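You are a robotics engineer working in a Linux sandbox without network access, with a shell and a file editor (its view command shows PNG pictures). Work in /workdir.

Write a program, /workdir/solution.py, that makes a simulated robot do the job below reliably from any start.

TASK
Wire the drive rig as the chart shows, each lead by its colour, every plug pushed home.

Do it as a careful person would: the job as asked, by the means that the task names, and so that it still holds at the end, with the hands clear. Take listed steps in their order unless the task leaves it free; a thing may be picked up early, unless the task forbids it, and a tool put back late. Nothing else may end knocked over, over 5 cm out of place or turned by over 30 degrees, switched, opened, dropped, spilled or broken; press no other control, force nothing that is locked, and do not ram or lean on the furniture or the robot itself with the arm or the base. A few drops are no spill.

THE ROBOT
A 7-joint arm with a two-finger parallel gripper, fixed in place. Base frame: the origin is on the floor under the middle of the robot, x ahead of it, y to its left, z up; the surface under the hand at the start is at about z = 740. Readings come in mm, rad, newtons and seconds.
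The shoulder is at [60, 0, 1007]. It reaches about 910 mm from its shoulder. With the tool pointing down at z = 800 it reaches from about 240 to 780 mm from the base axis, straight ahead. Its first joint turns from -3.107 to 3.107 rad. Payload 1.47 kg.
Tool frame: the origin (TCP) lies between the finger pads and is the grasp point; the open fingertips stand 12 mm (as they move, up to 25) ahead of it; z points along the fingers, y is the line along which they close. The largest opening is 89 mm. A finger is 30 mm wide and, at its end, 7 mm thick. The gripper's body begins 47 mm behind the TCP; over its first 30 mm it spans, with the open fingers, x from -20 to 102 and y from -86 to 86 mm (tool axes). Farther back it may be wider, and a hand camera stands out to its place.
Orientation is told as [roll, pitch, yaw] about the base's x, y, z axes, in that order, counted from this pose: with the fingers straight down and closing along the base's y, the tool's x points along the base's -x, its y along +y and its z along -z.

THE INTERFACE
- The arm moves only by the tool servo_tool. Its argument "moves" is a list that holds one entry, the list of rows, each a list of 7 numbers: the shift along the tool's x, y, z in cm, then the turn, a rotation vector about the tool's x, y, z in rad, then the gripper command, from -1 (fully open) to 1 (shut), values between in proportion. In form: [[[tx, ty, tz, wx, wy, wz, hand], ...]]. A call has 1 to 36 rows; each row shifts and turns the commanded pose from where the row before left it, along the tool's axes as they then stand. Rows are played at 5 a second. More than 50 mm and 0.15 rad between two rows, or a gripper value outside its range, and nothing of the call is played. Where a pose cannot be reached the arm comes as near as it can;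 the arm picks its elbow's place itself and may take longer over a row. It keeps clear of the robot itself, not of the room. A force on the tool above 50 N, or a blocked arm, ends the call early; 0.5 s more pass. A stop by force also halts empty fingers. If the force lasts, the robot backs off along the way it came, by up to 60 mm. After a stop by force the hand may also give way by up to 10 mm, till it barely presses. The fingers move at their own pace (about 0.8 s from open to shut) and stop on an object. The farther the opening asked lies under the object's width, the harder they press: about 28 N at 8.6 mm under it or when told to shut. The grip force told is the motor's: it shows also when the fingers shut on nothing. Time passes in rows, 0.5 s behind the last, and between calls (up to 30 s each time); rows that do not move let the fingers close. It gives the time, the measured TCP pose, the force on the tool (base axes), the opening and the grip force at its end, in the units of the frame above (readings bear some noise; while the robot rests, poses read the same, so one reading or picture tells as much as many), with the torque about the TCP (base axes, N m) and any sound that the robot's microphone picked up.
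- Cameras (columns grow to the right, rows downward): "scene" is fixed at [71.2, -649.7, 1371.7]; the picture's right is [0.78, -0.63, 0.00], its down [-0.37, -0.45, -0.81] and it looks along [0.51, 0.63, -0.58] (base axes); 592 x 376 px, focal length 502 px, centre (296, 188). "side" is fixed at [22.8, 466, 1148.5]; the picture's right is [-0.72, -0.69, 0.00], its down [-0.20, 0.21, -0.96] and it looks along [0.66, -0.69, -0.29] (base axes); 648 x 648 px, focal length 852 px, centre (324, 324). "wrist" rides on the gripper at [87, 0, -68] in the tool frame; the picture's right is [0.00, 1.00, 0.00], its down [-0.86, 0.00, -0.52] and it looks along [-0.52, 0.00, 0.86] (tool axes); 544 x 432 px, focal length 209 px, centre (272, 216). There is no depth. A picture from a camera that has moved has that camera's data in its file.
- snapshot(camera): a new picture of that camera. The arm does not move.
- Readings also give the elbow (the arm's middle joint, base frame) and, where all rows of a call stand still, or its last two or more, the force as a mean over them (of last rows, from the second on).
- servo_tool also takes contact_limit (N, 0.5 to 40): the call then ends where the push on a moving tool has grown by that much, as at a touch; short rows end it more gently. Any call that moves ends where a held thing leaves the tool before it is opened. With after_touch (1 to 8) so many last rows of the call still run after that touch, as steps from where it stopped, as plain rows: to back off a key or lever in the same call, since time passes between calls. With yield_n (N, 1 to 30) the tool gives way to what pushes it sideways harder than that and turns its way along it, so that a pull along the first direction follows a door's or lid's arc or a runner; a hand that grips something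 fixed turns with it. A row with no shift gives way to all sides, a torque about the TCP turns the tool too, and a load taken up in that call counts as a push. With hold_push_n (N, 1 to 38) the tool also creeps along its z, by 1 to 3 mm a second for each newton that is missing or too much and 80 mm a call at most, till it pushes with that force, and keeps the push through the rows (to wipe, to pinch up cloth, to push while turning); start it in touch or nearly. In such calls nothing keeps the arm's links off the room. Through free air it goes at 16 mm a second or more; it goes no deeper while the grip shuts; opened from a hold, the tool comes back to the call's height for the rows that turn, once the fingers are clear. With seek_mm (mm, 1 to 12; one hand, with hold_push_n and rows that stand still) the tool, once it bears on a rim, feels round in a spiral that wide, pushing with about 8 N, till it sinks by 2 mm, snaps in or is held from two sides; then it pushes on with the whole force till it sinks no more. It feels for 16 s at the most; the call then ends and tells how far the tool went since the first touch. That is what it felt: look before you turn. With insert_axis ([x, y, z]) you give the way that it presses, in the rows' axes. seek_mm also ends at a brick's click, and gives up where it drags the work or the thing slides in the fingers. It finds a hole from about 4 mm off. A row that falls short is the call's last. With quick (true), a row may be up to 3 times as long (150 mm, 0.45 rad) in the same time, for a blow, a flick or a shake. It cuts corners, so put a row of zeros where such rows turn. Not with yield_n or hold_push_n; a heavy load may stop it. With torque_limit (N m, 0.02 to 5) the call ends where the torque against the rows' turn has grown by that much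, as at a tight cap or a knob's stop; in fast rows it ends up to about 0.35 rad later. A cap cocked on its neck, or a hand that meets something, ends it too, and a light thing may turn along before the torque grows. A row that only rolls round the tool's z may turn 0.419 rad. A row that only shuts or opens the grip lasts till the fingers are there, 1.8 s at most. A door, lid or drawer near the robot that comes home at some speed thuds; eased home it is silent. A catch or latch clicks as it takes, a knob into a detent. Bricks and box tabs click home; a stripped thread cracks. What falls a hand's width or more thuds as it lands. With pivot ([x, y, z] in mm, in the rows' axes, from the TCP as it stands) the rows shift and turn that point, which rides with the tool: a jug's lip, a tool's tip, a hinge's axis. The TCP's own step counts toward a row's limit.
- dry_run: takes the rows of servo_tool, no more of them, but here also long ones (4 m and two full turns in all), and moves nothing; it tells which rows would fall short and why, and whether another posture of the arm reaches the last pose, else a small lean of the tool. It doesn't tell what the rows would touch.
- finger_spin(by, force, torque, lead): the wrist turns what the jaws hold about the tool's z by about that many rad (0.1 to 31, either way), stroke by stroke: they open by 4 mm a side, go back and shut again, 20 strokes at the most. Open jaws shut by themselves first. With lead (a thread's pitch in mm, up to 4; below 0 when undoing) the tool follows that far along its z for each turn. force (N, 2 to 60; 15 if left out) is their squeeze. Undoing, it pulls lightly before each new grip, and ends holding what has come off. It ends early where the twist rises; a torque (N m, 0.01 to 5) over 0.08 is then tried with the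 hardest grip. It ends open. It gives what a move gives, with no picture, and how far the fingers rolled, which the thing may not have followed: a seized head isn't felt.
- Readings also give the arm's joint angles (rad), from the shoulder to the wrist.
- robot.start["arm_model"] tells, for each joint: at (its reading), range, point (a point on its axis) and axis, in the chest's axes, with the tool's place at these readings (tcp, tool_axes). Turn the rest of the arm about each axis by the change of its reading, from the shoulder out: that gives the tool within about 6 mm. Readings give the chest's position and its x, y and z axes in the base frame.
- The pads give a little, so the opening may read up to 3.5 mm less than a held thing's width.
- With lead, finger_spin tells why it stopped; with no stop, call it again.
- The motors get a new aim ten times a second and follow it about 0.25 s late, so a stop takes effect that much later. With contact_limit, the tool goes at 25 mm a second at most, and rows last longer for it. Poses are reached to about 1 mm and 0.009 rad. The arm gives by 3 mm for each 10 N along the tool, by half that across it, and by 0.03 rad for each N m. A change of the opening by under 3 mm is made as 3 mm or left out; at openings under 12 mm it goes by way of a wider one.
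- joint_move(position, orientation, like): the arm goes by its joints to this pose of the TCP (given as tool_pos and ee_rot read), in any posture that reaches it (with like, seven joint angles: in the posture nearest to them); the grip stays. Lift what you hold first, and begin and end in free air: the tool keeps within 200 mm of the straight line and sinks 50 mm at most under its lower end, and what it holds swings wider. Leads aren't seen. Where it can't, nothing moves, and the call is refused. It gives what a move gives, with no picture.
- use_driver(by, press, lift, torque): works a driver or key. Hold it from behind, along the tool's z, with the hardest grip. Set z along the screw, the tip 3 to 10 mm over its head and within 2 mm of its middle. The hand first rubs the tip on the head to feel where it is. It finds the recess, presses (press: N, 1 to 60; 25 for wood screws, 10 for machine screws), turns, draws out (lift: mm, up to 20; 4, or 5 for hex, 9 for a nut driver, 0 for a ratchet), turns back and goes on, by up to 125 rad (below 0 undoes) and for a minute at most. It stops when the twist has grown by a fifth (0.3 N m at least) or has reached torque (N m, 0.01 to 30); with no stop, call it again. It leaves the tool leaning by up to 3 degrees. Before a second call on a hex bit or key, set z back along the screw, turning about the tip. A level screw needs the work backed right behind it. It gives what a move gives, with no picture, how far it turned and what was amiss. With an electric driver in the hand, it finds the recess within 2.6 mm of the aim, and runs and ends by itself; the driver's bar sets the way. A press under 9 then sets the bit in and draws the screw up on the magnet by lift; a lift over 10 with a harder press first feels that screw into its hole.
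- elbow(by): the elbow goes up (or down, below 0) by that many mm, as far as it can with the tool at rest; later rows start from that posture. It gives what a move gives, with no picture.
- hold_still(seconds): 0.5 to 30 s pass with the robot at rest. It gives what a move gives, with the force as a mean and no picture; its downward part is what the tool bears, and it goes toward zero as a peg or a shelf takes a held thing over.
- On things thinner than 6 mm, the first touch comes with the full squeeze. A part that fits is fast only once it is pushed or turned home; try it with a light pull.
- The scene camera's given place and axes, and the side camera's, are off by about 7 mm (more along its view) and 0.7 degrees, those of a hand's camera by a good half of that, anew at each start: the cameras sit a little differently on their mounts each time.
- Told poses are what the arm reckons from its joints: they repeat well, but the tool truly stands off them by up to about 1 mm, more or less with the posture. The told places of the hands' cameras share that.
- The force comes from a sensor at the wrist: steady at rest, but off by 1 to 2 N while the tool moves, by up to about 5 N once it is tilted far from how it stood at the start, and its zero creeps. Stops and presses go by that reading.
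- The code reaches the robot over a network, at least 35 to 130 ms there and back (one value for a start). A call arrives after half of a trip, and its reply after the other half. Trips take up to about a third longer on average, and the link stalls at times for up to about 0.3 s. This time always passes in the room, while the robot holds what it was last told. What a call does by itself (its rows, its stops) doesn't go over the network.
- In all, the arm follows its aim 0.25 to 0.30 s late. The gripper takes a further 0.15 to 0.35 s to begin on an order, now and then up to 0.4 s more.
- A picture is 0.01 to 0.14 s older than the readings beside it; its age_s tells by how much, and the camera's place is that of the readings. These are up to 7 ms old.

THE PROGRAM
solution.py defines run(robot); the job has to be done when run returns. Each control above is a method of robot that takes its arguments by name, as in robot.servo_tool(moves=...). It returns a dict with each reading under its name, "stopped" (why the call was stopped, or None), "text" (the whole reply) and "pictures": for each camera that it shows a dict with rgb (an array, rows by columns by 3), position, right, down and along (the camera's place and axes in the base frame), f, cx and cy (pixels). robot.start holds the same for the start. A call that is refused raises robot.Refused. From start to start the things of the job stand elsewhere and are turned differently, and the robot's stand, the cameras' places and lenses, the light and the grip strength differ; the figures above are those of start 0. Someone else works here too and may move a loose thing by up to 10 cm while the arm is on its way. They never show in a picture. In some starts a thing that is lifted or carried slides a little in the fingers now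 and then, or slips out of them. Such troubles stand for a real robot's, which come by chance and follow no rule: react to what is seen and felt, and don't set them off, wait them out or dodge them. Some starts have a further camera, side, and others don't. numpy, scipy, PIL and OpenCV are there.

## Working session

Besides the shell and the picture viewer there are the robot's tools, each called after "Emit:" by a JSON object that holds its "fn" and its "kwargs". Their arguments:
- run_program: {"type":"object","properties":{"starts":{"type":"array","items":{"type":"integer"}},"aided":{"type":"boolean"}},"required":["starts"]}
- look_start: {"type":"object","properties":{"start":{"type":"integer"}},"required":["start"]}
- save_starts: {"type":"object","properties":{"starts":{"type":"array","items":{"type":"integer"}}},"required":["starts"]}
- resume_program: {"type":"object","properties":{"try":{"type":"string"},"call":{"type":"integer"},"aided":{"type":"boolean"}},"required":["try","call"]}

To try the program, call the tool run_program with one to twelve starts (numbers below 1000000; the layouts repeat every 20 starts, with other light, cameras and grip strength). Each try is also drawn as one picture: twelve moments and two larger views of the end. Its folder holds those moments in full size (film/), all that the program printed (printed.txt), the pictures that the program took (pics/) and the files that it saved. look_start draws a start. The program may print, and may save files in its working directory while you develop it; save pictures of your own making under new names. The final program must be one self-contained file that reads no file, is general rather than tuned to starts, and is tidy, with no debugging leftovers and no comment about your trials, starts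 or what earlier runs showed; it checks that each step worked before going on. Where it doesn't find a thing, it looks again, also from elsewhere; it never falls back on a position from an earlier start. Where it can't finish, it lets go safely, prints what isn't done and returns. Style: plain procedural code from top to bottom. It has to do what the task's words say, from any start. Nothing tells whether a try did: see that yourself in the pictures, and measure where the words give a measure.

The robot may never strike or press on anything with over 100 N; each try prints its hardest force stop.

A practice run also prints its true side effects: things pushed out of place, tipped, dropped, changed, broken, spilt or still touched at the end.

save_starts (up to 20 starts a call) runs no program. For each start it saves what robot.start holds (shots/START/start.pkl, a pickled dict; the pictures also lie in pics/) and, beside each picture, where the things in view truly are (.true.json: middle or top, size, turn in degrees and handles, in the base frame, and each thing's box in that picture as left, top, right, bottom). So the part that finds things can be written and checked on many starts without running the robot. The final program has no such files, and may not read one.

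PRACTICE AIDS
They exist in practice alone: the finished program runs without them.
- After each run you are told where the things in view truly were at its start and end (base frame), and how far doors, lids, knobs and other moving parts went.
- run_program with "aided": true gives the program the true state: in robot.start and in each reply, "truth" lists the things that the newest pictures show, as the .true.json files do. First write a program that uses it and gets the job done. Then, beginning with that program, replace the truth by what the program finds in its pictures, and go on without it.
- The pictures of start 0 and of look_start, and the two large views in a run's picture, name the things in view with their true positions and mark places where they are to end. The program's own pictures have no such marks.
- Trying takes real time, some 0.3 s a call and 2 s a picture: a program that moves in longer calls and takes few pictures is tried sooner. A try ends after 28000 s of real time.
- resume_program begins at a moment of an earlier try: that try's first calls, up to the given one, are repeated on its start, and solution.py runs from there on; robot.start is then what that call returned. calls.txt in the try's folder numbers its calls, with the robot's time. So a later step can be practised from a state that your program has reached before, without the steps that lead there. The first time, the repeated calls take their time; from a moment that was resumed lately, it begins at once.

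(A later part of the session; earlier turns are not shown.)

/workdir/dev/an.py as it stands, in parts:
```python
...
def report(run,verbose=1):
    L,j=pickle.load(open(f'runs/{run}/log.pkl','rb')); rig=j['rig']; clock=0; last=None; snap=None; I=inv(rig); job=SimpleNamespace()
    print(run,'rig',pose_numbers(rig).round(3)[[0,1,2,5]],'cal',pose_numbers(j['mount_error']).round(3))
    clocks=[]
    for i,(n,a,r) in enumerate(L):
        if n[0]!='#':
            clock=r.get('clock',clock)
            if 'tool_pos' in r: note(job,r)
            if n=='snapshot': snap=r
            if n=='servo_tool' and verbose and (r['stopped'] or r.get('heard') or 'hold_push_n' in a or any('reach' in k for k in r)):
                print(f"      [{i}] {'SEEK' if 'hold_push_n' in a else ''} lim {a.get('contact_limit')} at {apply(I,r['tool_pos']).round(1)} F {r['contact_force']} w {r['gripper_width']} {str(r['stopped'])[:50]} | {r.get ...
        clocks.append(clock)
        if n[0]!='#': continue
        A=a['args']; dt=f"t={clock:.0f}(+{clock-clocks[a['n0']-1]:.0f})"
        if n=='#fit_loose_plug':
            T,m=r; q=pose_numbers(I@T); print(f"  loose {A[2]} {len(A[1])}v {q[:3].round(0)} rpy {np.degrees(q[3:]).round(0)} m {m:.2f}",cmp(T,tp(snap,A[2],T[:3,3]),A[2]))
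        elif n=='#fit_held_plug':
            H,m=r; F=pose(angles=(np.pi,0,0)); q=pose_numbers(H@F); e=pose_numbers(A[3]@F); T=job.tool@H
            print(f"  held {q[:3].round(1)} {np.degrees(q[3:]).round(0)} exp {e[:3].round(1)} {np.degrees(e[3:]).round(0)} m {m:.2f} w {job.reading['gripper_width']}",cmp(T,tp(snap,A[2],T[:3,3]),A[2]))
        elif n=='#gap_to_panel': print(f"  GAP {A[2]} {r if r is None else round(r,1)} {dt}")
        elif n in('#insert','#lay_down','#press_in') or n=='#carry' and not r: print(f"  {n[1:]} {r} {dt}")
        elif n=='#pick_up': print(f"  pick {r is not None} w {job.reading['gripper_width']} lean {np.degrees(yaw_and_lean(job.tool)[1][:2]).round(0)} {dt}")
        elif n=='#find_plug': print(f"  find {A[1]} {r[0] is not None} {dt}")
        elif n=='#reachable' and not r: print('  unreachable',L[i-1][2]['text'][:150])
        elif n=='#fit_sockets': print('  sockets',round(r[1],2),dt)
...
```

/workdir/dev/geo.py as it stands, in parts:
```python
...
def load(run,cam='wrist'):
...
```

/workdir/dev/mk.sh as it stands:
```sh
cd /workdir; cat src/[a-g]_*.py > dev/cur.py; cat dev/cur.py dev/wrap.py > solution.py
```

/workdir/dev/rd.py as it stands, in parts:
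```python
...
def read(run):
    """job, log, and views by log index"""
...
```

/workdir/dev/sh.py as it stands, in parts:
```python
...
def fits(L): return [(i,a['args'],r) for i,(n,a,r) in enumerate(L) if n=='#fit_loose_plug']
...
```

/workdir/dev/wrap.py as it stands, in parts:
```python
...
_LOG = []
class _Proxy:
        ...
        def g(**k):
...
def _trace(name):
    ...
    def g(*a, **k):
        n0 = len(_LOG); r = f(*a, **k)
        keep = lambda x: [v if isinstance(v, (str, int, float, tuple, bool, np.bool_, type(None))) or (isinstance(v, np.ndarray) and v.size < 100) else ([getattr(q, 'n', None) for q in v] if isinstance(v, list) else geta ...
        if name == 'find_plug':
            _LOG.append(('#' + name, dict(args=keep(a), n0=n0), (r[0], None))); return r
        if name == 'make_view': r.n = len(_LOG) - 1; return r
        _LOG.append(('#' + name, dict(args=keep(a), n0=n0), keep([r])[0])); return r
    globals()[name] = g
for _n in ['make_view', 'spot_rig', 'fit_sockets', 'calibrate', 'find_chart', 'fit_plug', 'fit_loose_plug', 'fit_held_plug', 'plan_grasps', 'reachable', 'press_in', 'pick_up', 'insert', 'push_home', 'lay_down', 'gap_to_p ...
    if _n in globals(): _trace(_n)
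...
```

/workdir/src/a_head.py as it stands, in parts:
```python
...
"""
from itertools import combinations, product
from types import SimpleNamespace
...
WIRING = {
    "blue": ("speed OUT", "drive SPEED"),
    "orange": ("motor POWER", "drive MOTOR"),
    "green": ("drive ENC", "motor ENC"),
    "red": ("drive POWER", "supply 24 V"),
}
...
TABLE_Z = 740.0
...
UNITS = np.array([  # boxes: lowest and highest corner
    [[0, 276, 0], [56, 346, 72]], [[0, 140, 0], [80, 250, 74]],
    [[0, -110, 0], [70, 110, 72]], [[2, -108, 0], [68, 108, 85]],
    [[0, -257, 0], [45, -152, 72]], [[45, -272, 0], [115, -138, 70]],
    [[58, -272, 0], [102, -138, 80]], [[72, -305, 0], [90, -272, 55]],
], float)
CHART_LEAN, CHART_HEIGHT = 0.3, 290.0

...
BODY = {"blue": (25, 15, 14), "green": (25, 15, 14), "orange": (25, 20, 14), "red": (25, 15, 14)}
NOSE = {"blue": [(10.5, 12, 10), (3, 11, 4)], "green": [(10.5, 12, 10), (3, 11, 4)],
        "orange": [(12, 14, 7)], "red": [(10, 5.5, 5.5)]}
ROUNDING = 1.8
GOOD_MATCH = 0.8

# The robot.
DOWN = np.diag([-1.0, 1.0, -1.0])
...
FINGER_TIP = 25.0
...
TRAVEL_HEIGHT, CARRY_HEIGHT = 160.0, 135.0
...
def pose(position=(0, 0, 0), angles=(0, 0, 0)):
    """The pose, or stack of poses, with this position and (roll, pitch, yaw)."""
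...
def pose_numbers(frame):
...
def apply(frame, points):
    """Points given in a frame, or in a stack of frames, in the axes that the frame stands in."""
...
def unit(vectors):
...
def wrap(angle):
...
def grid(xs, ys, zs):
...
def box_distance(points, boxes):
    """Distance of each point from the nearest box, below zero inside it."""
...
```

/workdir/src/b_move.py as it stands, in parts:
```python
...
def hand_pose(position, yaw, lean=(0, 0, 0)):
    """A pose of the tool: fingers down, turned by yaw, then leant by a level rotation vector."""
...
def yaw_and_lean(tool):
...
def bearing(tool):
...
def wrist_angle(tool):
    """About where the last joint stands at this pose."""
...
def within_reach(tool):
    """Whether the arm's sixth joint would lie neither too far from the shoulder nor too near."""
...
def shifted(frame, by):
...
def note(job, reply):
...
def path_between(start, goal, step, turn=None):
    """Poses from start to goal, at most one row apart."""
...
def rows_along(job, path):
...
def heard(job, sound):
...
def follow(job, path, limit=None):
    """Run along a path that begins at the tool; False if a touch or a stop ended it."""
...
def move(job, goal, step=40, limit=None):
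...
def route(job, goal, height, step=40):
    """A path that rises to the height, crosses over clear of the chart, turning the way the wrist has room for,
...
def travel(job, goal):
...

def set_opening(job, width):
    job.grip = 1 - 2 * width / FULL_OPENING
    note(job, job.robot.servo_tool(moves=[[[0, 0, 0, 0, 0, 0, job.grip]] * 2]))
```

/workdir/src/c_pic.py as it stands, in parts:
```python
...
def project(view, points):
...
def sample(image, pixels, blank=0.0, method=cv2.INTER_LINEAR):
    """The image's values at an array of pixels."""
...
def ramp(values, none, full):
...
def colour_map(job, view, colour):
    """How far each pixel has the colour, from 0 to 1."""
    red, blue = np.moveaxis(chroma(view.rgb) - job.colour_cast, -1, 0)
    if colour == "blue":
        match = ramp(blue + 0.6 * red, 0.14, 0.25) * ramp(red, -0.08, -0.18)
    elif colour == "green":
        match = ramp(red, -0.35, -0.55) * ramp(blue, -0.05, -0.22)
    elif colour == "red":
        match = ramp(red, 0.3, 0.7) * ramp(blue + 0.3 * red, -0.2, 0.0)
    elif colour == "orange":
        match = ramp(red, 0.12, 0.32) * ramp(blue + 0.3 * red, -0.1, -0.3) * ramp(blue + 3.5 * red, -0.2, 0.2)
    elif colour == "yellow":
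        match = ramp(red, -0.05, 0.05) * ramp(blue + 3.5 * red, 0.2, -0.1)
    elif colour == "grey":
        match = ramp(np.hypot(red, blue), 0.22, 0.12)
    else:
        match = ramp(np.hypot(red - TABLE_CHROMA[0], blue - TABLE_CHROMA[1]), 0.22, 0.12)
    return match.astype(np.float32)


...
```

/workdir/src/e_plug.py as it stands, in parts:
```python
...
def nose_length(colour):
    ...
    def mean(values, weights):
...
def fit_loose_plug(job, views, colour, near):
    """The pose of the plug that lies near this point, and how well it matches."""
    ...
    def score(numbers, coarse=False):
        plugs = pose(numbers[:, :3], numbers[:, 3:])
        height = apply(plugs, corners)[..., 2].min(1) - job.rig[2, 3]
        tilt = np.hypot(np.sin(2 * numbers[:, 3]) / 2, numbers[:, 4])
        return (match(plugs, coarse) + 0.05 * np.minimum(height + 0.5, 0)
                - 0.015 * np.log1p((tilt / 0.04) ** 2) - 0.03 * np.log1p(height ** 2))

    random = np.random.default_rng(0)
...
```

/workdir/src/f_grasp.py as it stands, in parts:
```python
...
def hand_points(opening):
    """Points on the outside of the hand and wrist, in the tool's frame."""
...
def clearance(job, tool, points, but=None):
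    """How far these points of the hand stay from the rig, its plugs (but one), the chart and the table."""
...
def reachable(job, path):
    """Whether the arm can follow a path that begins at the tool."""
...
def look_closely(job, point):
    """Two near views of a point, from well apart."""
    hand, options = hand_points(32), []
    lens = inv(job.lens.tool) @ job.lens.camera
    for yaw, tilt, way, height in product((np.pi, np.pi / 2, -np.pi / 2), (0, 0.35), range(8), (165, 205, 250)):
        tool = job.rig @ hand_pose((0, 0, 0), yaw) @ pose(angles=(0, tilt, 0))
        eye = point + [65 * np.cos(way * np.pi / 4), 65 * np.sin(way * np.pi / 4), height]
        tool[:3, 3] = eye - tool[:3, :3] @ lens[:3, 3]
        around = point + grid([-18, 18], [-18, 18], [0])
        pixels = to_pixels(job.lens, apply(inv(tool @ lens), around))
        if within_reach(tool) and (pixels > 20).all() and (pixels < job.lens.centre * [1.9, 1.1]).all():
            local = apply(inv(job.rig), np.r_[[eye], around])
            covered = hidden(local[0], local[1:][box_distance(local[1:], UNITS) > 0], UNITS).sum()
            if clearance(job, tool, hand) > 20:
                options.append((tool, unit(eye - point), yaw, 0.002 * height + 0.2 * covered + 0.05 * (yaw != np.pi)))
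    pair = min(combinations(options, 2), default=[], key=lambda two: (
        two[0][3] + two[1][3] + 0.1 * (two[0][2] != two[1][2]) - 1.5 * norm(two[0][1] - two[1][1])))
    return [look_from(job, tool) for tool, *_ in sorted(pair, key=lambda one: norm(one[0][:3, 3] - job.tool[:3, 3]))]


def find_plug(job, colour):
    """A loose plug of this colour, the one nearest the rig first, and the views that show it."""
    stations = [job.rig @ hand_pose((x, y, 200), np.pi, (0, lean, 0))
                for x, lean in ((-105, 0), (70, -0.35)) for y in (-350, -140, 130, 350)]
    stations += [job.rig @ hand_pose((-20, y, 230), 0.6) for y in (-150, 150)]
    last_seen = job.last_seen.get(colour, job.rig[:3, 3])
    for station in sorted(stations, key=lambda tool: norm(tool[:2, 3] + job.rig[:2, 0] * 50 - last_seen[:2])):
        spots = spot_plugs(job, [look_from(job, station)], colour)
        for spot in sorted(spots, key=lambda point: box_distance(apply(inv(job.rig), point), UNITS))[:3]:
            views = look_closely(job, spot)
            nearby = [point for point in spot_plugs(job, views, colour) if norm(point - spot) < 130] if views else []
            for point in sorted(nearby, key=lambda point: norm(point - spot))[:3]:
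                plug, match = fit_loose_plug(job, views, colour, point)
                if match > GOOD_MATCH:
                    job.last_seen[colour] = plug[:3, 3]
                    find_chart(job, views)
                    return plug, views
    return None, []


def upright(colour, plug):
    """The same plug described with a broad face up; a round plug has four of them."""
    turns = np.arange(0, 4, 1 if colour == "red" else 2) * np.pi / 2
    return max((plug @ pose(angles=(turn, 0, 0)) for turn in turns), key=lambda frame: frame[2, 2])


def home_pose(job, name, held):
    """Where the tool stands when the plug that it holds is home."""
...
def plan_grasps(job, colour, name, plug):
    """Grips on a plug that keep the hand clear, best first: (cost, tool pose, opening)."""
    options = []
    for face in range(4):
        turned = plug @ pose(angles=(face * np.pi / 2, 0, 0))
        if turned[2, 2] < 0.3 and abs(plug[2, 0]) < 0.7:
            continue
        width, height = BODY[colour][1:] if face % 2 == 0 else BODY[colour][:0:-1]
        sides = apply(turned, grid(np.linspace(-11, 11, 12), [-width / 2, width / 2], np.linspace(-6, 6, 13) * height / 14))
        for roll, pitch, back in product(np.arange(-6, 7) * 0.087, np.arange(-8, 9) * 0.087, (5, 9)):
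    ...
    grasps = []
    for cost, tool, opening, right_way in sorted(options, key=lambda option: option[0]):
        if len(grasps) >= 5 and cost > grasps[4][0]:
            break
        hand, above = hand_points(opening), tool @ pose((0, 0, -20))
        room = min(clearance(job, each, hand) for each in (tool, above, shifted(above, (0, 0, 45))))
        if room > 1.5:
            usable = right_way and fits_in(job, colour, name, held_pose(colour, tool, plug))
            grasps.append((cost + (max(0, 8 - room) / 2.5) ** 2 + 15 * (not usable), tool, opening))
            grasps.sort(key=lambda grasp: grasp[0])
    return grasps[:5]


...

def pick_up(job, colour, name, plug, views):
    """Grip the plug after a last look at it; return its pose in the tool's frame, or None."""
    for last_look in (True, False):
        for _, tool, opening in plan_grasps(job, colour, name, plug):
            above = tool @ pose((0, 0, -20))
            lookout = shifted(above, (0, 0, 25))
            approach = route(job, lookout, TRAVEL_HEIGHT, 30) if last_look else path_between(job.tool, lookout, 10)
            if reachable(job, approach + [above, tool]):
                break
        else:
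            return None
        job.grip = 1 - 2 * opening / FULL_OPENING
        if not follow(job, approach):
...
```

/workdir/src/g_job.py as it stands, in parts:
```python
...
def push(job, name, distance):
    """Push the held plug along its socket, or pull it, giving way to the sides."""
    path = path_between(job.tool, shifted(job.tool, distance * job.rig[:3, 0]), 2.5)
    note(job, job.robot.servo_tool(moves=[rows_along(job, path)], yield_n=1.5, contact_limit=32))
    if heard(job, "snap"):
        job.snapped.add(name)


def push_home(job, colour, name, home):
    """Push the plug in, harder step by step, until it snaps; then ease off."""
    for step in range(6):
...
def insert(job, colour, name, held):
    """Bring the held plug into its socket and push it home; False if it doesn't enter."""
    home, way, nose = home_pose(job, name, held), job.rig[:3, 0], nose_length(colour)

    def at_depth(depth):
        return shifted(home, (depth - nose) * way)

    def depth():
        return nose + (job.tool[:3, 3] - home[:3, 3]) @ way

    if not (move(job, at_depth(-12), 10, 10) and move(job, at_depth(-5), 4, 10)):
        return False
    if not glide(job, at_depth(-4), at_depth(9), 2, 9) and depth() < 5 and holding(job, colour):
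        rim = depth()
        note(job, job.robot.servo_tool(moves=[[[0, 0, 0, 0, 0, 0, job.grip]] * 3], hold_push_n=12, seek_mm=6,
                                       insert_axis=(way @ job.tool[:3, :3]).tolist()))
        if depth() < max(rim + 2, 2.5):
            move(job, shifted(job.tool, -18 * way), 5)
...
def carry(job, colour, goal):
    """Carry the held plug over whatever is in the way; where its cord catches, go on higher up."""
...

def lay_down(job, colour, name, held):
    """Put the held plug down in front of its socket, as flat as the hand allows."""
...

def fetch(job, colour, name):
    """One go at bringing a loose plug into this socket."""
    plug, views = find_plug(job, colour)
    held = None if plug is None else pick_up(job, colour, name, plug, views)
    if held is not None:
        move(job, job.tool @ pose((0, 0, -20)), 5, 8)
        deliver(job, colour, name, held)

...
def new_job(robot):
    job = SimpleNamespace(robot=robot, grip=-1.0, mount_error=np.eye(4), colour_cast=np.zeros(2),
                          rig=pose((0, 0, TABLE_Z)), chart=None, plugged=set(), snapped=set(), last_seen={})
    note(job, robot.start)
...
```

```bash
cd /workdir && python3 - <<'EOF'
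def sub(p,*pairs):
    s=open(p).read()
    for a,b in pairs:
        assert a in s,(p,a); s=s.replace(a,b)
    open(p,'w').write(s)
sub('src/a_head.py',
 ('"blue": [(10.5, 12, 10), (3, 11, 4)], "green": [(10.5, 12, 10), (3, 11, 4)]','"blue": [(11.7, 12, 8), (1.8, 10.5, 3)], "green": [(11.7, 12, 8), (1.8, 10.5, 3)]'),
 ('from itertools import','from contextlib import suppress\nfrom itertools import'),
 ('CHART_LEAN,','GAPS = (263.0, 125.0, -131.0)  # between the units, along y\nCHART_LEAN,'))
sub('src/c_pic.py',('ramp(red, -0.35, -0.55) * ramp(blue, -0.05, -0.22)','ramp(red + blue, -0.54, -0.74) * ramp(blue, -0.05, -0.22)'))
sub('src/e_plug.py',("- 0.03 * np.log1p(height ** 2))","- 0.03 * np.log1p(height ** 2)\n                - 0.04 * np.sin(numbers[:, 3]) ** 2)"))
sub('src/b_move.py',('def set_opening(','''def ease_posture(job):
    """Bring the arm upright again if its first joint has wandered far from the hand's bearing."""
    if abs(job.reading["joint angles"][0] - bearing(job.tool)) > 1.5:
        travel(job, hand_pose((min(430, job.rig[0, 3] - 20), 0, TABLE_Z + 340), np.pi))
        with suppress(job.robot.Refused):
            note(job, job.robot.joint_move(position=job.reading["tool_pos"], orientation=job.reading["ee_rot"],
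                                           like=[0, -0.3, 0, 2, 0, 1.4, 0]))


def set_opening('''))
sub('src/f_grasp.py',
 ("0.002 * height + 0.2 * covered + 0.05 * (yaw != np.pi)))","cost))"),
 ("            if clearance(job, tool, hand) > 20:\n","            cost = 0.002 * height + 0.2 * covered + 0.05 * (yaw != np.pi) + job.random.uniform(0, 0.1)\n            if clearance(job, tool, hand) > 20:\n"),
 ("            for point in sorted(nearby, key=lambda point: norm(point - spot))[:3]:","            for point in sorted(nearby, key=lambda point: norm(point - spot))[:3] + [spot] * bool(views):"),
 ("def upright(",'''def bare_table(job, views, points):
    """How surely these points of the table are seen to be bare, from 0 to 1."""
    return np.max([sample(colour_map(job, view, "table"), project(view, points)) for view in views], 0)


def upright('''),
 ("def pick_up(job, colour, name, plug, views):\n    \"\"\"Grip the plug after a last look at it; return its pose in the tool's frame, or None.\"\"\"\n    for last_look in (True, False):\n        for _, tool, opening in plan_grasps(job, colour, name, plug):\n",
  '''def plan_slides(job, plug, views):
    """Level shifts that would bring a plug out into the open, best first."""
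    heading = np.arctan2(plug[1, 0], plug[0, 0])
    flat = pose([*plug[:2, 3], job.rig[2, 3] + 3], (0, 0, heading))
    outline = apply(inv(job.rig) @ plug, grid([-20, 0, 25], [-8, 8], [0]))
    hand, slides = hand_points(25), []
    for angle, length in product(np.arange(24) * np.pi / 12, (40, 60, 80, 100)):
        shift = length * np.array([np.cos(angle), np.sin(angle), 0])
        grip = hand_pose(flat[:3, 3] + shift + [0, 0, 23], heading + np.pi)
        gaps = [box_distance(outline + part * shift @ job.rig[:3, :3], UNITS).min() for part in np.linspace(0, 1, 6)]
        if min(gaps) >= min(gaps[0] - 1, 5):
            around = apply(shifted(flat, shift), grid(range(-24, 25, 3), range(-24, 25, 3), [0]))
            cost = (0.01 * length + 10 * (1 - bare_table(job, views, around).mean())
                    + 0.2 * max(0, 12 - clearance(job, grip, hand)) + 3 * (not within_reach(grip))
                    - 0.3 * np.cos(angle - heading))
            slides.append((cost, shift))
    return [shift for _, shift in sorted(slides, key=lambda slide: slide[0])[:4]]


def slide_clear(job, plug, views):
    """Slide a plug that the fingers can't get round into the open, under their shut tips."""
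    hand, tips = hand_points(0), grid([-13, 13], [-5, 5], [FINGER_TIP])
    for shift, lean in product(plan_slides(job, plug, views), (0, 0.25, 0.5, 0.75)):
        options = []
        for yaw in np.arange(12) * np.pi / 6:
            for pitch in {lean, -lean}:
                tool = job.rig @ hand_pose((0, 0, 0), yaw) @ pose(angles=(0, pitch, 0))
                corners = tips @ tool[:3, :3].T
                tool[:3, 3] = plug[:3, 3] + [0, 0, 7] - corners[corners[:, 2] < corners[:, 2].min() + 1].mean(0)
                stops = [shifted(tool, by) for by in (0 * shift, shift / 2, shift, (0, 0, 30), (0, 0, 60))]
                room = min(clearance(job, stop, hand) for stop in stops)
                if room > 2 and all(within_reach(stop) for stop in stops):
                    options.append((0.5 * abs(wrist_angle(tool)) - min(room, 8), tool))
        for _, tool in sorted(options, key=lambda option: option[0])[:2]:
            approach = route(job, shifted(tool, (0, 0, 20)), TRAVEL_HEIGHT, 30)
            if reachable(job, approach + [tool, shifted(tool, shift)]):
                job.grip = 1
                if follow(job, approach) and not move(job, shifted(tool, (0, 0, -8)), 3, 3):
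                    rows = rows_along(job, path_between(job.tool, shifted(job.tool, shift), 5))
                    note(job, job.robot.servo_tool(moves=[rows], hold_push_n=5, insert_axis=(-job.tool[2, :3]).tolist()))
                move(job, shifted(job.tool, (0, 0, 40)), 20)
                return True
    return False


def pick_up(job, colour, name, plug, views, worst):
    """Grip the plug after a last look at it; return its pose in the tool's frame, or None.
    If the best grip costs more than the worst allowed, the plug is slid clear instead."""
    for last_look in (True, False):
        grasps = plan_grasps(job, colour, name, plug)
        if (not grasps or grasps[0][0] % UNUSABLE > worst) and slide_clear(job, plug, views):
            return None
        for _, tool, opening in grasps:
'''),
 ("15 * (not usable)","UNUSABLE * (not usable)"),
 ("        else:\n            return None\n        job.grip = 1 - 2 * opening","        else:\n            slide_clear(job, plug, views)\n            return None\n        job.grip = 1 - 2 * opening"),
)
sub('src/a_head.py',("GOOD_MATCH = 0.8\n","GOOD_MATCH = 0.8\nUNUSABLE = 20  # the added cost of a grip that can't bring the plug into its socket\n"))
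sub('src/g_job.py',
 ("def fetch(job, colour, name):","def fetch(job, colour, name, attempt):"),
 ("    plug, views = find_plug(job, colour)\n    held = None if plug is None else pick_up(job, colour, name, plug, views)\n    if held is not None:\n        move(job, job.tool @ pose((0, 0, -20)), 5, 8)\n",
  '''    ease_posture(job)
    plug, views = find_plug(job, colour)
    worst = (13, 13, 7, UNUSABLE)[attempt % 4]
    held = None if plug is None else pick_up(job, colour, name, plug, views, worst)
    if held is not None:
        move(job, job.tool @ pose((0, 0, -20)), 5, 8)
        if job.plugged & set(WIRING[colour]):
            follow_cord(job, colour, plug)
'''),
 ("fetch(job, colour, name)\n        else","fetch(job, colour, name, attempt)\n        else"),
 ("def lay_down(",'''def follow_cord(job, colour, plug):
    """Take a plug from behind the rig to the gap that its cord runs toward, so that the cord wraps no unit."""
    local = inv(job.rig) @ plug
    gaps = [y for y in GAPS if 40 < (local[1, 3] - y) * np.sign(local[1, 0]) < 200]
    if local[0, 3] > 70 and abs(local[1, 0]) > 0.5 and gaps:
        over_gap = job.tool.copy()
        over_gap[:3, 3] = apply(job.rig, (50, min(gaps, key=lambda y: abs(y - local[1, 3])), CARRY_HEIGHT + 15))
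        carry(job, colour, over_gap)


def lay_down('''),
 ("    if heard(job, \"snap\"):\n        job.snapped.add(name)\n    push_home(job, colour, name, home)\n","    if heard(job, \"snap\"):\n        job.snapped.add(name)\n    push_home(job, colour, name, home)\n    if name in job.snapped:\n        job.aim_error += 0.5 * np.clip((job.tool[:3, 3] - home[:3, 3]) * [0, 0, 1], -2, 2)\n"),
 ("    home, way, nose = home_pose(job, name, held), job.rig[:3, 0], nose_length(colour)\n","    home, way, nose = shifted(home_pose(job, name, held), job.aim_error), job.rig[:3, 0], nose_length(colour)\n"),
 ("last_seen={})","last_seen={},\n                          aim_error=np.zeros(3), random=np.random.default_rng(0))"),
)
sub('dev/wrap.py',("'deliver',","'deliver', 'slide_clear', 'follow_cord', 'ease_posture',"),
 ("        if name == 'find_plug':","        if name == 'plan_grasps':\n            _LOG.append(('#' + name, dict(args=keep(a), n0=n0), r[:1])); return r\n        if name == 'find_plug':"),
 ("> 1100","> 950"))
sub('dev/an.py',("elif n in('#insert',","elif n=='#plan_grasps': cost=round(r[0][0],1) if r and r[0] else None\n        elif n=='#ease_posture' and i>a['n0']: print('  posture',job.reading['joint angles'],dt)\n        elif n in('#slide_clear','#insert',"),
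 ("print(f\"  pick {r is not None} w","print(f\"  pick {r is not None} cost {cost} w"))
EOF
sh dev/mk.sh; cat > dev/t11.py <<'EOF'
import sys,time; sys.path.insert(0,'dev')
from rd import *; from sh import fits; import cur
for run,ks in (('010_start2',[0]),('010_start13',[1]),('010_start4',[-1])):
    job,L,V=read(run); F=fits(L); job.plugged=set()
    for k in ks:
        i,A,(T,m)=F[k]; vs=[V[n] for n in A[1]]; col=A[2]
        T,m=fit_loose_plug(job,vs,col,T[:3,3]); print(run,col,pose_numbers(inv(job.rig)@T),m)
        t=time.time(); print([round(g[0],1) for g in plan_grasps(job,col,WIRING[col][0],T)],time.time()-t)
        t=time.time(); print([s.round(0) for s in plan_slides(job,T,vs)],time.time()-t)
        def reach(job,path): print('  tool',apply(inv(job.rig),path[-2][:3,3]),yaw_and_lean(path[-2])); raise StopIteration
        cur.reachable=reach; t=time.time()
        try: print(slide_clear(job,T,vs))
        except StopIteration: print(time.time()-t)
EOF
python3 dev/t11.py
```

```text
010_start2 blue [-29.584 105.184   8.019  -0.029   0.031  -1.638] 1.5715477510336273
[np.float64(22.8), np.float64(23.8)] 1.3442437648773193
[array([-57., -57.,   0.]), array([-71., -71.,   0.]), array([-87., -50.,   0.]), array([-69., -40.,   0.])] 0.9446225166320801
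  tool [-29.584 105.184  40.019] (np.float64(3.1402434608160346), array([0., 0., 0.]))
1.006988286972046
010_start13 blue [-30.984 110.44    7.689  -0.029   0.045  -2.165] 1.4629416121270395
[] 1.7437283992767334
[array([-42., -42.,   0.]), array([-52., -30.,   0.]), array([-58., -16.,   0.]), array([-57., -57.,   0.])] 1.5795032978057861
  tool [-30.984 110.44   39.689] (np.float64(3.141121993932544), array([0., 0., 0.]))
1.4526216983795166
010_start4 red [108.967 172.779   7.868   0.018   0.03   -1.472] 1.410939646334619
[np.float64(21.5), np.float64(22.0)] 2.185502767562866
[array([ 57., -57.,   0.]), array([ 69., -40.,   0.]), array([ 87., -50.,   0.]), array([ 97., -26.,   0.])] 1.383610486984253
  tool [108.967 172.779  39.868] (np.float64(3.1410317663392804), array([0., 0., 0.]))
0.9776179790496826
```

```bash
cd /workdir && cat > dev/ed.py <<'EOF'
def sub(p,*pairs):
    s=open(p).read()
    for a,b in pairs:
        assert a in s,(p,a); s=s.replace(a,b)
    open(p,'w').write(s)
EOF
python3 - <<'EOF'
import sys; sys.path.insert(0,'dev'); from ed import sub
sub('src/a_head.py',("UNUSABLE = 20  # the added cost of a grip that can't bring the plug into its socket\n",""))
sub('src/f_grasp.py',
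 ("            grasps.append((cost + (max(0, 8 - room) / 2.5) ** 2 + UNUSABLE * (not usable), tool, opening))","            cost += (max(0, 8 - room) / 2.5) ** 2\n            grasps.append((cost + 15 * (not usable), cost, tool, opening))"),
 ("best first: (cost, tool pose, opening).","best first: (rank, awkwardness, tool pose, opening)."),
 ("grasps[0][0] % UNUSABLE > worst","grasps[0][1] > worst"),("for _, tool, opening in grasps:","for *_, tool, opening in grasps:"),
 ("If the best grip costs more than the worst allowed","If the best grip is more awkward than the worst allowed"),
 ("0.2 * max(0, 12 - clearance(job, grip, hand))","0.2 * max(0, 5 - clearance(job, grip, hand))"),
 ("grid(range(-24, 25, 3), range(-24, 25, 3), [0])","grid(range(-36, 25, 3), range(-24, 25, 3), [0])"),
 ("(40, 60, 80, 100)","(40, 55, 70, 85, 100)"))
sub('src/g_job.py',("(13, 13, 7, UNUSABLE)","(13, 13, 7, np.inf)"))
sub('dev/an.py',("cost=round(r[0][0],1)","cost=np.round(r[0][:2],1)"))
EOF
sh dev/mk.sh; python3 dev/t11.py
```

```text
010_start2 blue [-29.584 105.184   8.019  -0.029   0.031  -1.638] 1.5715477510336273
[np.float64(22.8), np.float64(23.8)] 1.2464160919189453
[array([-43., -74.,   0.]), array([-60., -60.,   0.]), array([-71., -71.,   0.]), array([-49., -49.,   0.])] 1.1823418140411377
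  tool [-29.584 105.184  40.019] (np.float64(3.1402434608160346), array([0., 0., 0.]))
1.1626498699188232
010_start13 blue [-30.984 110.44    7.689  -0.029   0.045  -2.165] 1.4629416121270395
[] 1.7501397132873535
[array([-39., -39.,   0.]), array([-35., -61.,   0.]), array([-49., -49.,   0.]), array([-61., -35.,   0.])] 2.0156168937683105
  tool [-30.984 110.44   39.689] (np.float64(3.141121993932544), array([0., 0., 0.]))
2.502063512802124
010_start4 red [108.967 172.779   7.868   0.018   0.03   -1.472] 1.410939646334619
[np.float64(21.5), np.float64(22.0)] 2.3714449405670166
[array([ 35., -61.,   0.]), array([ 49., -49.,   0.]), array([ 60., -60.,   0.]), array([85.,  0.,  0.])] 1.8948752880096436
  tool [108.967 172.779  39.868] (np.float64(3.1410317663392804), array([0., 0., 0.]))
2.0018224716186523
```

Emit:
{"fn": "run_program", "kwargs": {"starts": [2,4,13,5,6,7,8,9], "aided": true}}

```text
start 2: the program ran to its end; ended at 951 s after 407 calls; force stops 0; side effects: none; picture: runs/011_start2/film.png
truly, at the start (base frame, mm): blue rig lead middle [315.0, 202.0, 743.0]; blue plug middle [282.0, 81.0, 747.0], turned 176.0 degrees; blue plug middle [330.0, 78.0, 747.0], turned 176.0 degrees; red rig lead middle [514.0, 158.0, 743.0]; red plug middle [460.0, 47.0, 747.0], turned 165.0 degrees; red plug middle [507.0, 34.0, 747.0], turned 165.0 degrees; green rig lead middle [557.0, -226.0, 743.0]; green plug middle [470.0, -136.0, 747.0], turned 33.0 degrees; green plug middle [510.0, -110.0, 747.0], turned 33.0 degrees; orange rig lead middle [247.0, -162.0, 743.0]; orange plug middle [242.0, -37.0, 747.0], turned -9.0 degrees; orange plug middle [290.0, -45.0, 747.0], turned -9.0 degrees
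truly, at the end (base frame, mm): blue rig lead middle [316.0, 194.0, 743.0]; blue plug middle [282.0, 81.0, 747.0], turned 176.0 degrees; blue plug middle [325.0, 63.0, 747.0], turned 177.0 degrees; red rig lead middle [514.0, 158.0, 743.0]; red plug middle [460.0, 47.0, 747.0], turned 165.0 degrees; red plug middle [507.0, 34.0, 747.0], turned 165.0 degrees; green rig lead middle [559.0, -219.0, 743.0]; green plug middle [472.0, -133.0, 747.0], turned 32.0 degrees; green plug middle [531.0, -89.0, 747.0], turned 15.0 degrees; orange rig lead middle [270.0, -211.0, 762.0]; orange plug middle [348.0, -109.0, 781.0], turned -90.0 degrees; orange plug middle [348.0, -254.0, 782.0], turned -90.0 degrees; wiring chart middle [711.0, -103.0, 873.0], turned -88.0 degrees
ws[first:first + 36]], **options))
              ~~~~~~~~~~~~~~~~~~~~^^^^^^^^^^^^^^^^^^^^^^^^^^^^^^^^^^^^^^^^^^^
  File "solution.py", line 1085, in g
    if _LOG and _CLOCK() > 950: raise RuntimeError('time cap')
                                ^^^^^^^^^^^^^^^^^^^^^^^^^^^^^^
RuntimeError: time cap

cpu 218 calls 408 pics 114

start 4: the program ran to its end; ended at 832 s after 402 calls; force stops 0; side effects: none; picture: runs/011_start4/film.png
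truly, at the start (base frame, mm): blue rig lead middle [452.0, 50.0, 743.0]; blue plug middle [415.0, -70.0, 747.0], turned 174.0 degrees; blue plug middle [463.0, -74.0, 747.0], turned 174.0 degrees; red rig lead middle [633.0, 120.0, 743.0]; red plug middle [619.0, -3.0, 747.0], turned -175.0 degrees; red plug middle [667.0, 1.0, 747.0], turned -175.0 degrees; green rig lead middle [740.0, -241.0, 743.0]; green plug middle [682.0, -138.0, 747.0], turned 31.0 degrees; green plug middle [723.0, -113.0, 747.0], turned 31.0 degrees; orange rig lead middle [400.0, -338.0, 743.0]; orange plug middle [390.0, -213.0, 747.0], turned -6.0 degrees; orange plug middle [437.0, -218.0, 747.0], turned -6.0 degrees
truly, at the end (base frame, mm): blue rig lead middle [441.0, 20.0, 765.0]; blue plug middle [498.0, -133.0, 782.0], turned -90.0 degrees; blue plug middle [498.0, 135.0, 782.0], turned -90.0 degrees; red rig lead middle [462.0, 11.0, 768.0]; red plug middle [496.0, -91.0, 781.0], turned -91.0 degrees; red plug middle [496.0, -4.0, 783.0], turned -90.0 degrees; green rig lead middle [468.0, -313.0, 767.0]; green plug middle [498.0, -217.0, 782.0], turned -89.0 degrees; green plug middle [498.0, -356.0, 783.0], turned -91.0 degrees; orange rig lead middle [426.0, -368.0, 760.0]; orange plug middle [498.0, -259.0, 782.0], turned -90.0 degrees; orange plug middle [498.0, -404.0, 782.0], turned -92.0 degrees
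All four leads are plugged in.
cpu 120 calls 403 pics 110

start 13: the program ran to its end; ended at 951 s after 462 calls; force stops 0; side effects: none; picture: runs/011_start13/film.png
truly, at the start (base frame, mm): blue rig lead middle [331.0, 112.0, 743.0]; blue plug middle [287.0, 11.0, 747.0], turned 146.0 degrees; blue plug middle [327.0, -16.0, 747.0], turned 146.0 degrees; red rig lead middle [469.0, 140.0, 743.0]; red plug middle [472.0, 16.0, 747.0], turned -167.0 degrees; red plug middle [518.0, 27.0, 747.0], turned -167.0 degrees; green rig lead middle [526.0, -344.0, 743.0]; green plug middle [488.0, -221.0, 747.0], turned -5.0 degrees; green plug middle [536.0, -226.0, 747.0], turned -5.0 degrees; orange rig lead middle [283.0, -285.0, 743.0]; orange plug middle [217.0, -178.0, 747.0], turned 20.0 degrees; orange plug middle [262.0, -161.0, 747.0], turned 20.0 degrees; wiring chart middle [713.0, -154.0, 873.0], turned -93.0 degrees
truly, at the end (base frame, mm): blue rig lead middle [330.0, 104.0, 743.0]; blue plug middle [287.0, 10.0, 747.0], turned 146.0 degrees; blue plug middle [325.0, -34.0, 747.0], turned 153.0 degrees; red rig lead middle [469.0, 140.0, 743.0]; red plug middle [472.0, 16.0, 747.0], turned -167.0 degrees; red plug middle [518.0, 27.0, 747.0], turned -167.0 degrees; green rig lead middle [335.0, -353.0, 783.0]; green plug middle [321.0, -211.0, 748.0], turned -70.0 degrees; green plug middle [499.0, -394.0, 758.0], turned -105.0 degrees; orange rig lead middle [300.0, -319.0, 761.0]; orange plug middle [348.0, -209.0, 782.0], turned -90.0 degrees; orange plug middle [348.0, -354.0, 782.0], turned -90.0 degrees
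obot.snapshot(camera="wrist")["pictures"]["wrist"])
                          ~~~~~~~~~~~~~~~~~~^^^^^^^^^^^^^^^^
  File "solution.py", line 1085, in g
    if _LOG and _CLOCK() > 950: raise RuntimeError('time cap')
                                ^^^^^^^^^^^^^^^^^^^^^^^^^^^^^^
RuntimeError: time cap

cpu 236 calls 463 pics 160

start 5: the program ran to its end; ended at 953 s after 413 calls; force stops 0; side effects: rig red lead a is still touched; picture: runs/011_start5/film.png
truly, at the start (base frame, mm): blue rig lead middle [384.0, 42.0, 743.0]; blue plug middle [422.0, -77.0, 747.0], turned -151.0 degrees; blue plug middle [464.0, -53.0, 747.0], turned -151.0 degrees; red rig lead middle [639.0, 39.0, 743.0]; red plug middle [606.0, -80.0, 747.0], turned 175.0 degrees; red plug middle [654.0, -84.0, 747.0], turned 175.0 degrees; green rig lead middle [647.0, -336.0, 743.0]; green plug middle [618.0, -211.0, 747.0], turned -12.0 degrees; green plug middle [665.0, -221.0, 747.0], turned -12.0 degrees; orange rig lead middle [470.0, -351.0, 743.0]; orange plug middle [434.0, -231.0, 747.0], turned 5.0 degrees; orange plug middle [482.0, -226.0, 747.0], turned 5.0 degrees
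truly, at the end (base frame, mm): blue rig lead middle [397.0, 2.0, 762.0]; blue plug middle [498.0, -133.0, 782.0], turned -90.0 degrees; blue plug middle [498.0, 135.0, 782.0], turned -89.0 degrees; red rig lead middle [640.0, 36.0, 743.0]; red plug middle [610.0, -86.0, 747.0], turned 174.0 degrees; red plug middle [654.0, -84.0, 747.0], turned 175.0 degrees; green rig lead middle [554.0, -288.0, 796.0]; green plug middle [595.0, -208.0, 749.0], turned -154.0 degrees; green plug middle [498.0, -217.0, 782.0], turned -91.0 degrees; orange rig lead middle [470.0, -343.0, 743.0]; orange plug middle [434.0, -231.0, 747.0], turned 5.0 degrees; orange plug middle [477.0, -212.0, 747.0], turned 4.0 degrees; wiring chart middle [889.0, -153.0, 873.0], turned -103.0 degrees
ist()))
              ~~~~~~~~~~~~~~~~~~~~^^^^^^^^^^^^^^^^^^^^^^^^^^^^^^^^^^^^^^^^^^^^^^^^^^^^^^^^^^^^^^^^^^^^^^
  File "solution.py", line 1085, in g
    if _LOG and _CLOCK() > 950: raise RuntimeError('time cap')
                                ^^^^^^^^^^^^^^^^^^^^^^^^^^^^^^
RuntimeError: time cap

cpu 275 calls 414 pics 127

start 6: the program ran to its end; ended at 819 s after 359 calls; force stops 0; side effects: none; picture: runs/011_start6/film.png
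truly, at the start (base frame, mm): blue rig lead middle [373.0, 111.0, 743.0]; blue plug middle [323.0, 6.0, 747.0], turned 151.0 degrees; blue plug middle [365.0, -17.0, 747.0], turned 151.0 degrees; red rig lead middle [564.0, 72.0, 743.0]; red plug middle [555.0, -55.0, 747.0], turned -160.0 degrees; red plug middle [600.0, -39.0, 747.0], turned -160.0 degrees; green rig lead middle [542.0, -295.0, 743.0]; green plug middle [526.0, -168.0, 747.0], turned -26.0 degrees; green plug middle [569.0, -189.0, 747.0], turned -26.0 degrees; orange rig lead middle [346.0, -378.0, 743.0]; orange plug middle [319.0, -256.0, 747.0], turned 1.0 degrees; orange plug middle [367.0, -254.0, 747.0], turned 1.0 degrees
truly, at the end (base frame, mm): blue rig lead middle [339.0, 65.0, 766.0]; blue plug middle [398.0, -83.0, 782.0], turned -90.0 degrees; blue plug middle [398.0, 185.0, 782.0], turned -90.0 degrees; red rig lead middle [370.0, 68.0, 766.0]; red plug middle [397.0, -41.0, 782.0], turned -91.0 degrees; red plug middle [396.0, 46.0, 781.0], turned -89.0 degrees; green rig lead middle [290.0, -232.0, 777.0]; green plug middle [398.0, -306.0, 782.0], turned 88.0 degrees; green plug middle [398.0, -167.0, 782.0], turned -90.0 degrees; orange rig lead middle [282.0, -290.0, 758.0]; orange plug middle [398.0, -209.0, 781.0], turned -90.0 degrees; orange plug middle [398.0, -354.0, 782.0], turned -90.0 degrees
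All four leads are plugged in.
cpu 167 calls 360 pics 99

start 7: the program ran to its end; ended at 950 s after 436 calls; force stops 1, the hardest at 50 N; side effects: none; picture: runs/011_start7/film.png
truly, at the start (base frame, mm): blue rig lead middle [282.0, -95.0, 743.0]; blue plug middle [291.0, -220.0, 747.0], turned -164.0 degrees; blue plug middle [337.0, -207.0, 747.0], turned -164.0 degrees; red rig lead middle [585.0, -37.0, 743.0]; red plug middle [544.0, -154.0, 747.0], turned 172.0 degrees; red plug middle [592.0, -161.0, 747.0], turned 172.0 degrees; green rig lead middle [588.0, -404.0, 743.0]; green plug middle [524.0, -296.0, 747.0], turned 20.0 degrees; green plug middle [569.0, -280.0, 747.0], turned 20.0 degrees; orange rig lead middle [366.0, -461.0, 743.0]; orange plug middle [331.0, -341.0, 747.0], turned 5.0 degrees; orange plug middle [378.0, -336.0, 747.0], turned 5.0 degrees; wiring chart middle [790.0, -109.0, 873.0], turned -101.0 degrees
truly, at the end (base frame, mm): blue rig lead middle [297.0, -46.0, 761.0]; blue plug middle [398.0, -183.0, 782.0], turned -90.0 degrees; blue plug middle [397.0, 84.0, 782.0], turned -88.0 degrees; red rig lead middle [366.0, -36.0, 767.0]; red plug middle [396.0, -140.0, 782.0], turned -93.0 degrees; red plug middle [397.0, -54.0, 782.0], turned -90.0 degrees; green rig lead middle [447.0, -355.0, 798.0]; green plug middle [500.0, -298.0, 748.0], turned -149.0 degrees; green plug middle [398.0, -267.0, 782.0], turned -90.0 degrees; orange rig lead middle [366.0, -452.0, 743.0]; orange plug middle [331.0, -340.0, 747.0], turned 5.0 degrees; orange plug middle [373.0, -320.0, 747.0], turned 5.0 degrees
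obot.snapshot(camera="wrist")["pictures"]["wrist"])
                          ~~~~~~~~~~~~~~~~~~^^^^^^^^^^^^^^^^
  File "solution.py", line 1085, in g
    if _LOG and _CLOCK() > 950: raise RuntimeError('time cap')
                                ^^^^^^^^^^^^^^^^^^^^^^^^^^^^^^
RuntimeError: time cap

cpu 248 calls 437 pics 128

start 8: the program ran to its end; ended at 950 s after 452 calls; force stops 1, the hardest at 50 N; side effects: rig red lead a is still touched; picture: runs/011_start8/film.png
truly, at the start (base frame, mm): blue rig lead middle [362.0, 32.0, 743.0]; blue plug middle [399.0, -88.0, 747.0], turned -152.0 degrees; blue plug middle [441.0, -66.0, 747.0], turned -152.0 degrees; red rig lead middle [628.0, 197.0, 743.0]; red plug middle [651.0, 83.0, 747.0], turned -168.0 degrees; green rig lead middle [629.0, -152.0, 743.0]; green plug middle [642.0, -27.0, 747.0], turned -16.0 degrees; green plug middle [688.0, -40.0, 747.0], turned -17.0 degrees; orange rig lead middle [466.0, -308.0, 743.0]; orange plug middle [429.0, -197.0, 747.0], turned 20.0 degrees; orange plug middle [474.0, -180.0, 747.0], turned 20.0 degrees
truly, at the end (base frame, mm): blue rig lead middle [397.0, 100.0, 761.0]; blue plug middle [498.0, -33.0, 782.0], turned -90.0 degrees; blue plug middle [498.0, 234.0, 782.0], turned -88.0 degrees; red rig lead middle [512.0, 129.0, 760.0]; red plug middle [621.0, 85.0, 747.0], turned 0.0 degrees; red plug middle [496.0, 9.0, 782.0], turned -91.0 degrees; green rig lead middle [478.0, -215.0, 764.0]; green plug middle [498.0, -117.0, 782.0], turned -90.0 degrees; green plug middle [498.0, -256.0, 782.0], turned -90.0 degrees; orange rig lead middle [467.0, -300.0, 743.0]; orange plug middle [428.0, -196.0, 747.0], turned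 20.0 degrees; orange plug middle [470.0, -164.0, 747.0], turned 16.0 degrees; wiring chart middle [912.0, 45.0, 873.0], turned -95.0 degrees
ist()))
              ~~~~~~~~~~~~~~~~~~~~^^^^^^^^^^^^^^^^^^^^^^^^^^^^^^^^^^^^^^^^^^^^^^^^^^^^^^^^^^^^^^^^^^^^^^
  File "solution.py", line 1085, in g
    if _LOG and _CLOCK() > 950: raise RuntimeError('time cap')
                                ^^^^^^^^^^^^^^^^^^^^^^^^^^^^^^
RuntimeError: time cap

cpu 205 calls 453 pics 128

start 9: the program ran to its end; ended at 768 s after 348 calls; force stops 1, the hardest at 50 N; side effects: none; picture: runs/011_start9/film.png
truly, at the start (base frame, mm): blue rig lead middle [283.0, 219.0, 743.0]; blue plug middle [239.0, 101.0, 747.0], turned 170.0 degrees; blue plug middle [286.0, 93.0, 747.0], turned 170.0 degrees; red rig lead middle [528.0, 199.0, 743.0]; red plug middle [500.0, 78.0, 747.0], turned 178.0 degrees; red plug middle [548.0, 77.0, 747.0], turned 178.0 degrees; green rig lead middle [596.0, -172.0, 743.0]; green plug middle [509.0, -82.0, 747.0], turned 33.0 degrees; green plug middle [550.0, -56.0, 747.0], turned 33.0 degrees; orange rig lead middle [231.0, -144.0, 743.0]; orange plug middle [263.0, -23.0, 747.0], turned -26.0 degrees; orange plug middle [306.0, -44.0, 747.0], turned -26.0 degrees
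truly, at the end (base frame, mm): blue rig lead middle [287.0, 169.0, 766.0]; blue plug middle [349.0, 17.0, 782.0], turned -90.0 degrees; blue plug middle [348.0, 285.0, 782.0], turned -89.0 degrees; red rig lead middle [315.0, 163.0, 766.0]; red plug middle [347.0, 60.0, 782.0], turned -92.0 degrees; red plug middle [347.0, 146.0, 782.0], turned -90.0 degrees; green rig lead middle [233.0, -150.0, 758.0]; green plug middle [348.0, -67.0, 782.0], turned -90.0 degrees; green plug middle [348.0, -206.0, 781.0], turned -90.0 degrees; orange rig lead middle [235.0, -200.0, 757.0]; orange plug middle [348.0, -109.0, 782.0], turned -89.0 degrees; orange plug middle [348.0, -254.0, 781.0], turned -90.0 degrees
All four leads are plugged in.
cpu 136 calls 349 pics 105
```

```bash
cd /workdir && python3 dev/an.py 011_start2 | cut -c1-175 | head -16; python3 - <<'EOF'
import sys; sys.path.insert(0,'dev')
from rd import *
for s in (2,4,5,6,7,8,9,13):
    run=f'011_start{s}'; L,j=pickle.load(open(f'runs/{run}/log.pkl','rb')); I=inv(j['rig'])
    for i,(n,a,r) in enumerate(L):
        if n=='servo_tool' and r['stopped'] and 'as was asked' not in r['stopped'] and 'seek_mm' not in a: print(run,i,apply(I,r['tool_pos']).round(0),np.round(r['ee_rot'],2),r['contact_force'],r['stopped'][:150],{k:v for k,v in a.items() if k!='moves'})
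L,j=pickle.load(open(f'runs/011_start2/log.pkl','rb'))
k=[i for i,(n,a,r) in enumerate(L) if n=='servo_tool' and 'hold_push_n' in a][0]; print(k); print(L[k][2]['text'])
EOF
```

```text
011_start2 rig [359.226 -24.274 740.043  -0.001] cal [-0.142 -1.039 -0.416  0.    -0.006 -0.003]
  sockets 0.52 t=49(+0)
  loose blue 2v [-29. 105.   8.] rpy [ -2.   2. -95.] m 1.58 err [-0.1  0.8  0.5] T(yaw 266 tilt 90 z [740.0, 754.0])
  find blue True t=73(+13)
      [41]  lim 3 at [-29.4 105.2  38.4] F [-0.2, 0.2, -0.1] w 0.0 stopped in row 9: the force on the tool changed by |   
      [42] SEEK lim None at [-70.1  32.5  24.4] F [1.7, 6.0, 6.7] w 0.0 None |   
  slide_clear True t=89(+16)
  pick False cost None w 0.0 lean [-0.  0.] t=89(+16)
  loose blue 2v [-29. 103.   8.] rpy [  2.   1. -92.] m 1.70 err [-0.1  0.7  0.8] T(yaw 267 tilt 90 z [740.0, 754.0])
  find blue True t=96(+6)
      [60]  lim 3 at [-28.9 103.2  38.3] F [0.1, -0.1, 0.3] w 0.0 stopped in row 10: the force on the tool changed b |   
      [61] SEEK lim None at [-69.6  30.2  24.5] F [0.5, 4.8, 4.6] w 0.0 None |   
  slide_clear True t=111(+15)
  pick False cost None w 0.0 lean [ 0. -0.] t=111(+15)
  loose blue 2v [-30. 101.   7.] rpy [ -0.   1. -92.] m 1.59 err [0.7 1.  0.1] T(yaw 267 tilt 90 z [740.0, 754.0])
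  find blue True t=121(+10)
011_start7 97 [-95.  58.  40.] [ 0.83  0.02 -3.13] [2.0, 3.8, -0.8] stopped in row 8: the force on the tool passed its limit at 50 N (the readings are from after the stop); the commanded pose is now the measured one {'contact_limit': 4}
011_start8 369 [-47. -74.  38.] [ 0.01  0.   -3.14] [-1.3, 0.8, 3.1] stopped in row 6: the force on the tool passed its limit at 50 N (the readings are from after the stop); the commanded pose is now the measured one {'hold_push_n': 5, 'insert_axis': [0.0019999986666669333, -0.003999981333365866, 0.9999900000273333]}
011_start9 349 [163.   2.  40.] [ 0.    0.   -3.14] [0.1, -0.4, -0.7] stopped in row 6: the force on the tool passed its limit at 50 N (the readings are from after the stop); the commanded pose is now the measured one {'hold_push_n': 5, 'insert_axis': [-0.0, -0.0, 1.0]}
42
clock: 88.1
tool_pos: [289.2, 8.3, 764.4]
ee_rot: [-0.003, 0.003, 3.142]
contact_force: [1.7, 6.0, 6.7]
torque: [0.15, 0.06, -0.09]
gripper_width: 0.0
grip_force: 21.8
joint angles: [0.136, -0.332, -0.148, 3.094, -0.122, 0.374, 0.11]
elbow: [15.1, -14.0, 1300.9]
joints allow a turn about the tool's z of: [3.316, -3.84]
chest position: [-0.1, 0.3, 1006.8]
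chest axes: [[1.0, 0.0, 0.0001], [0.0, 1.0, -0.0001], [-0.0001, 0.0001, 1.0]]
```

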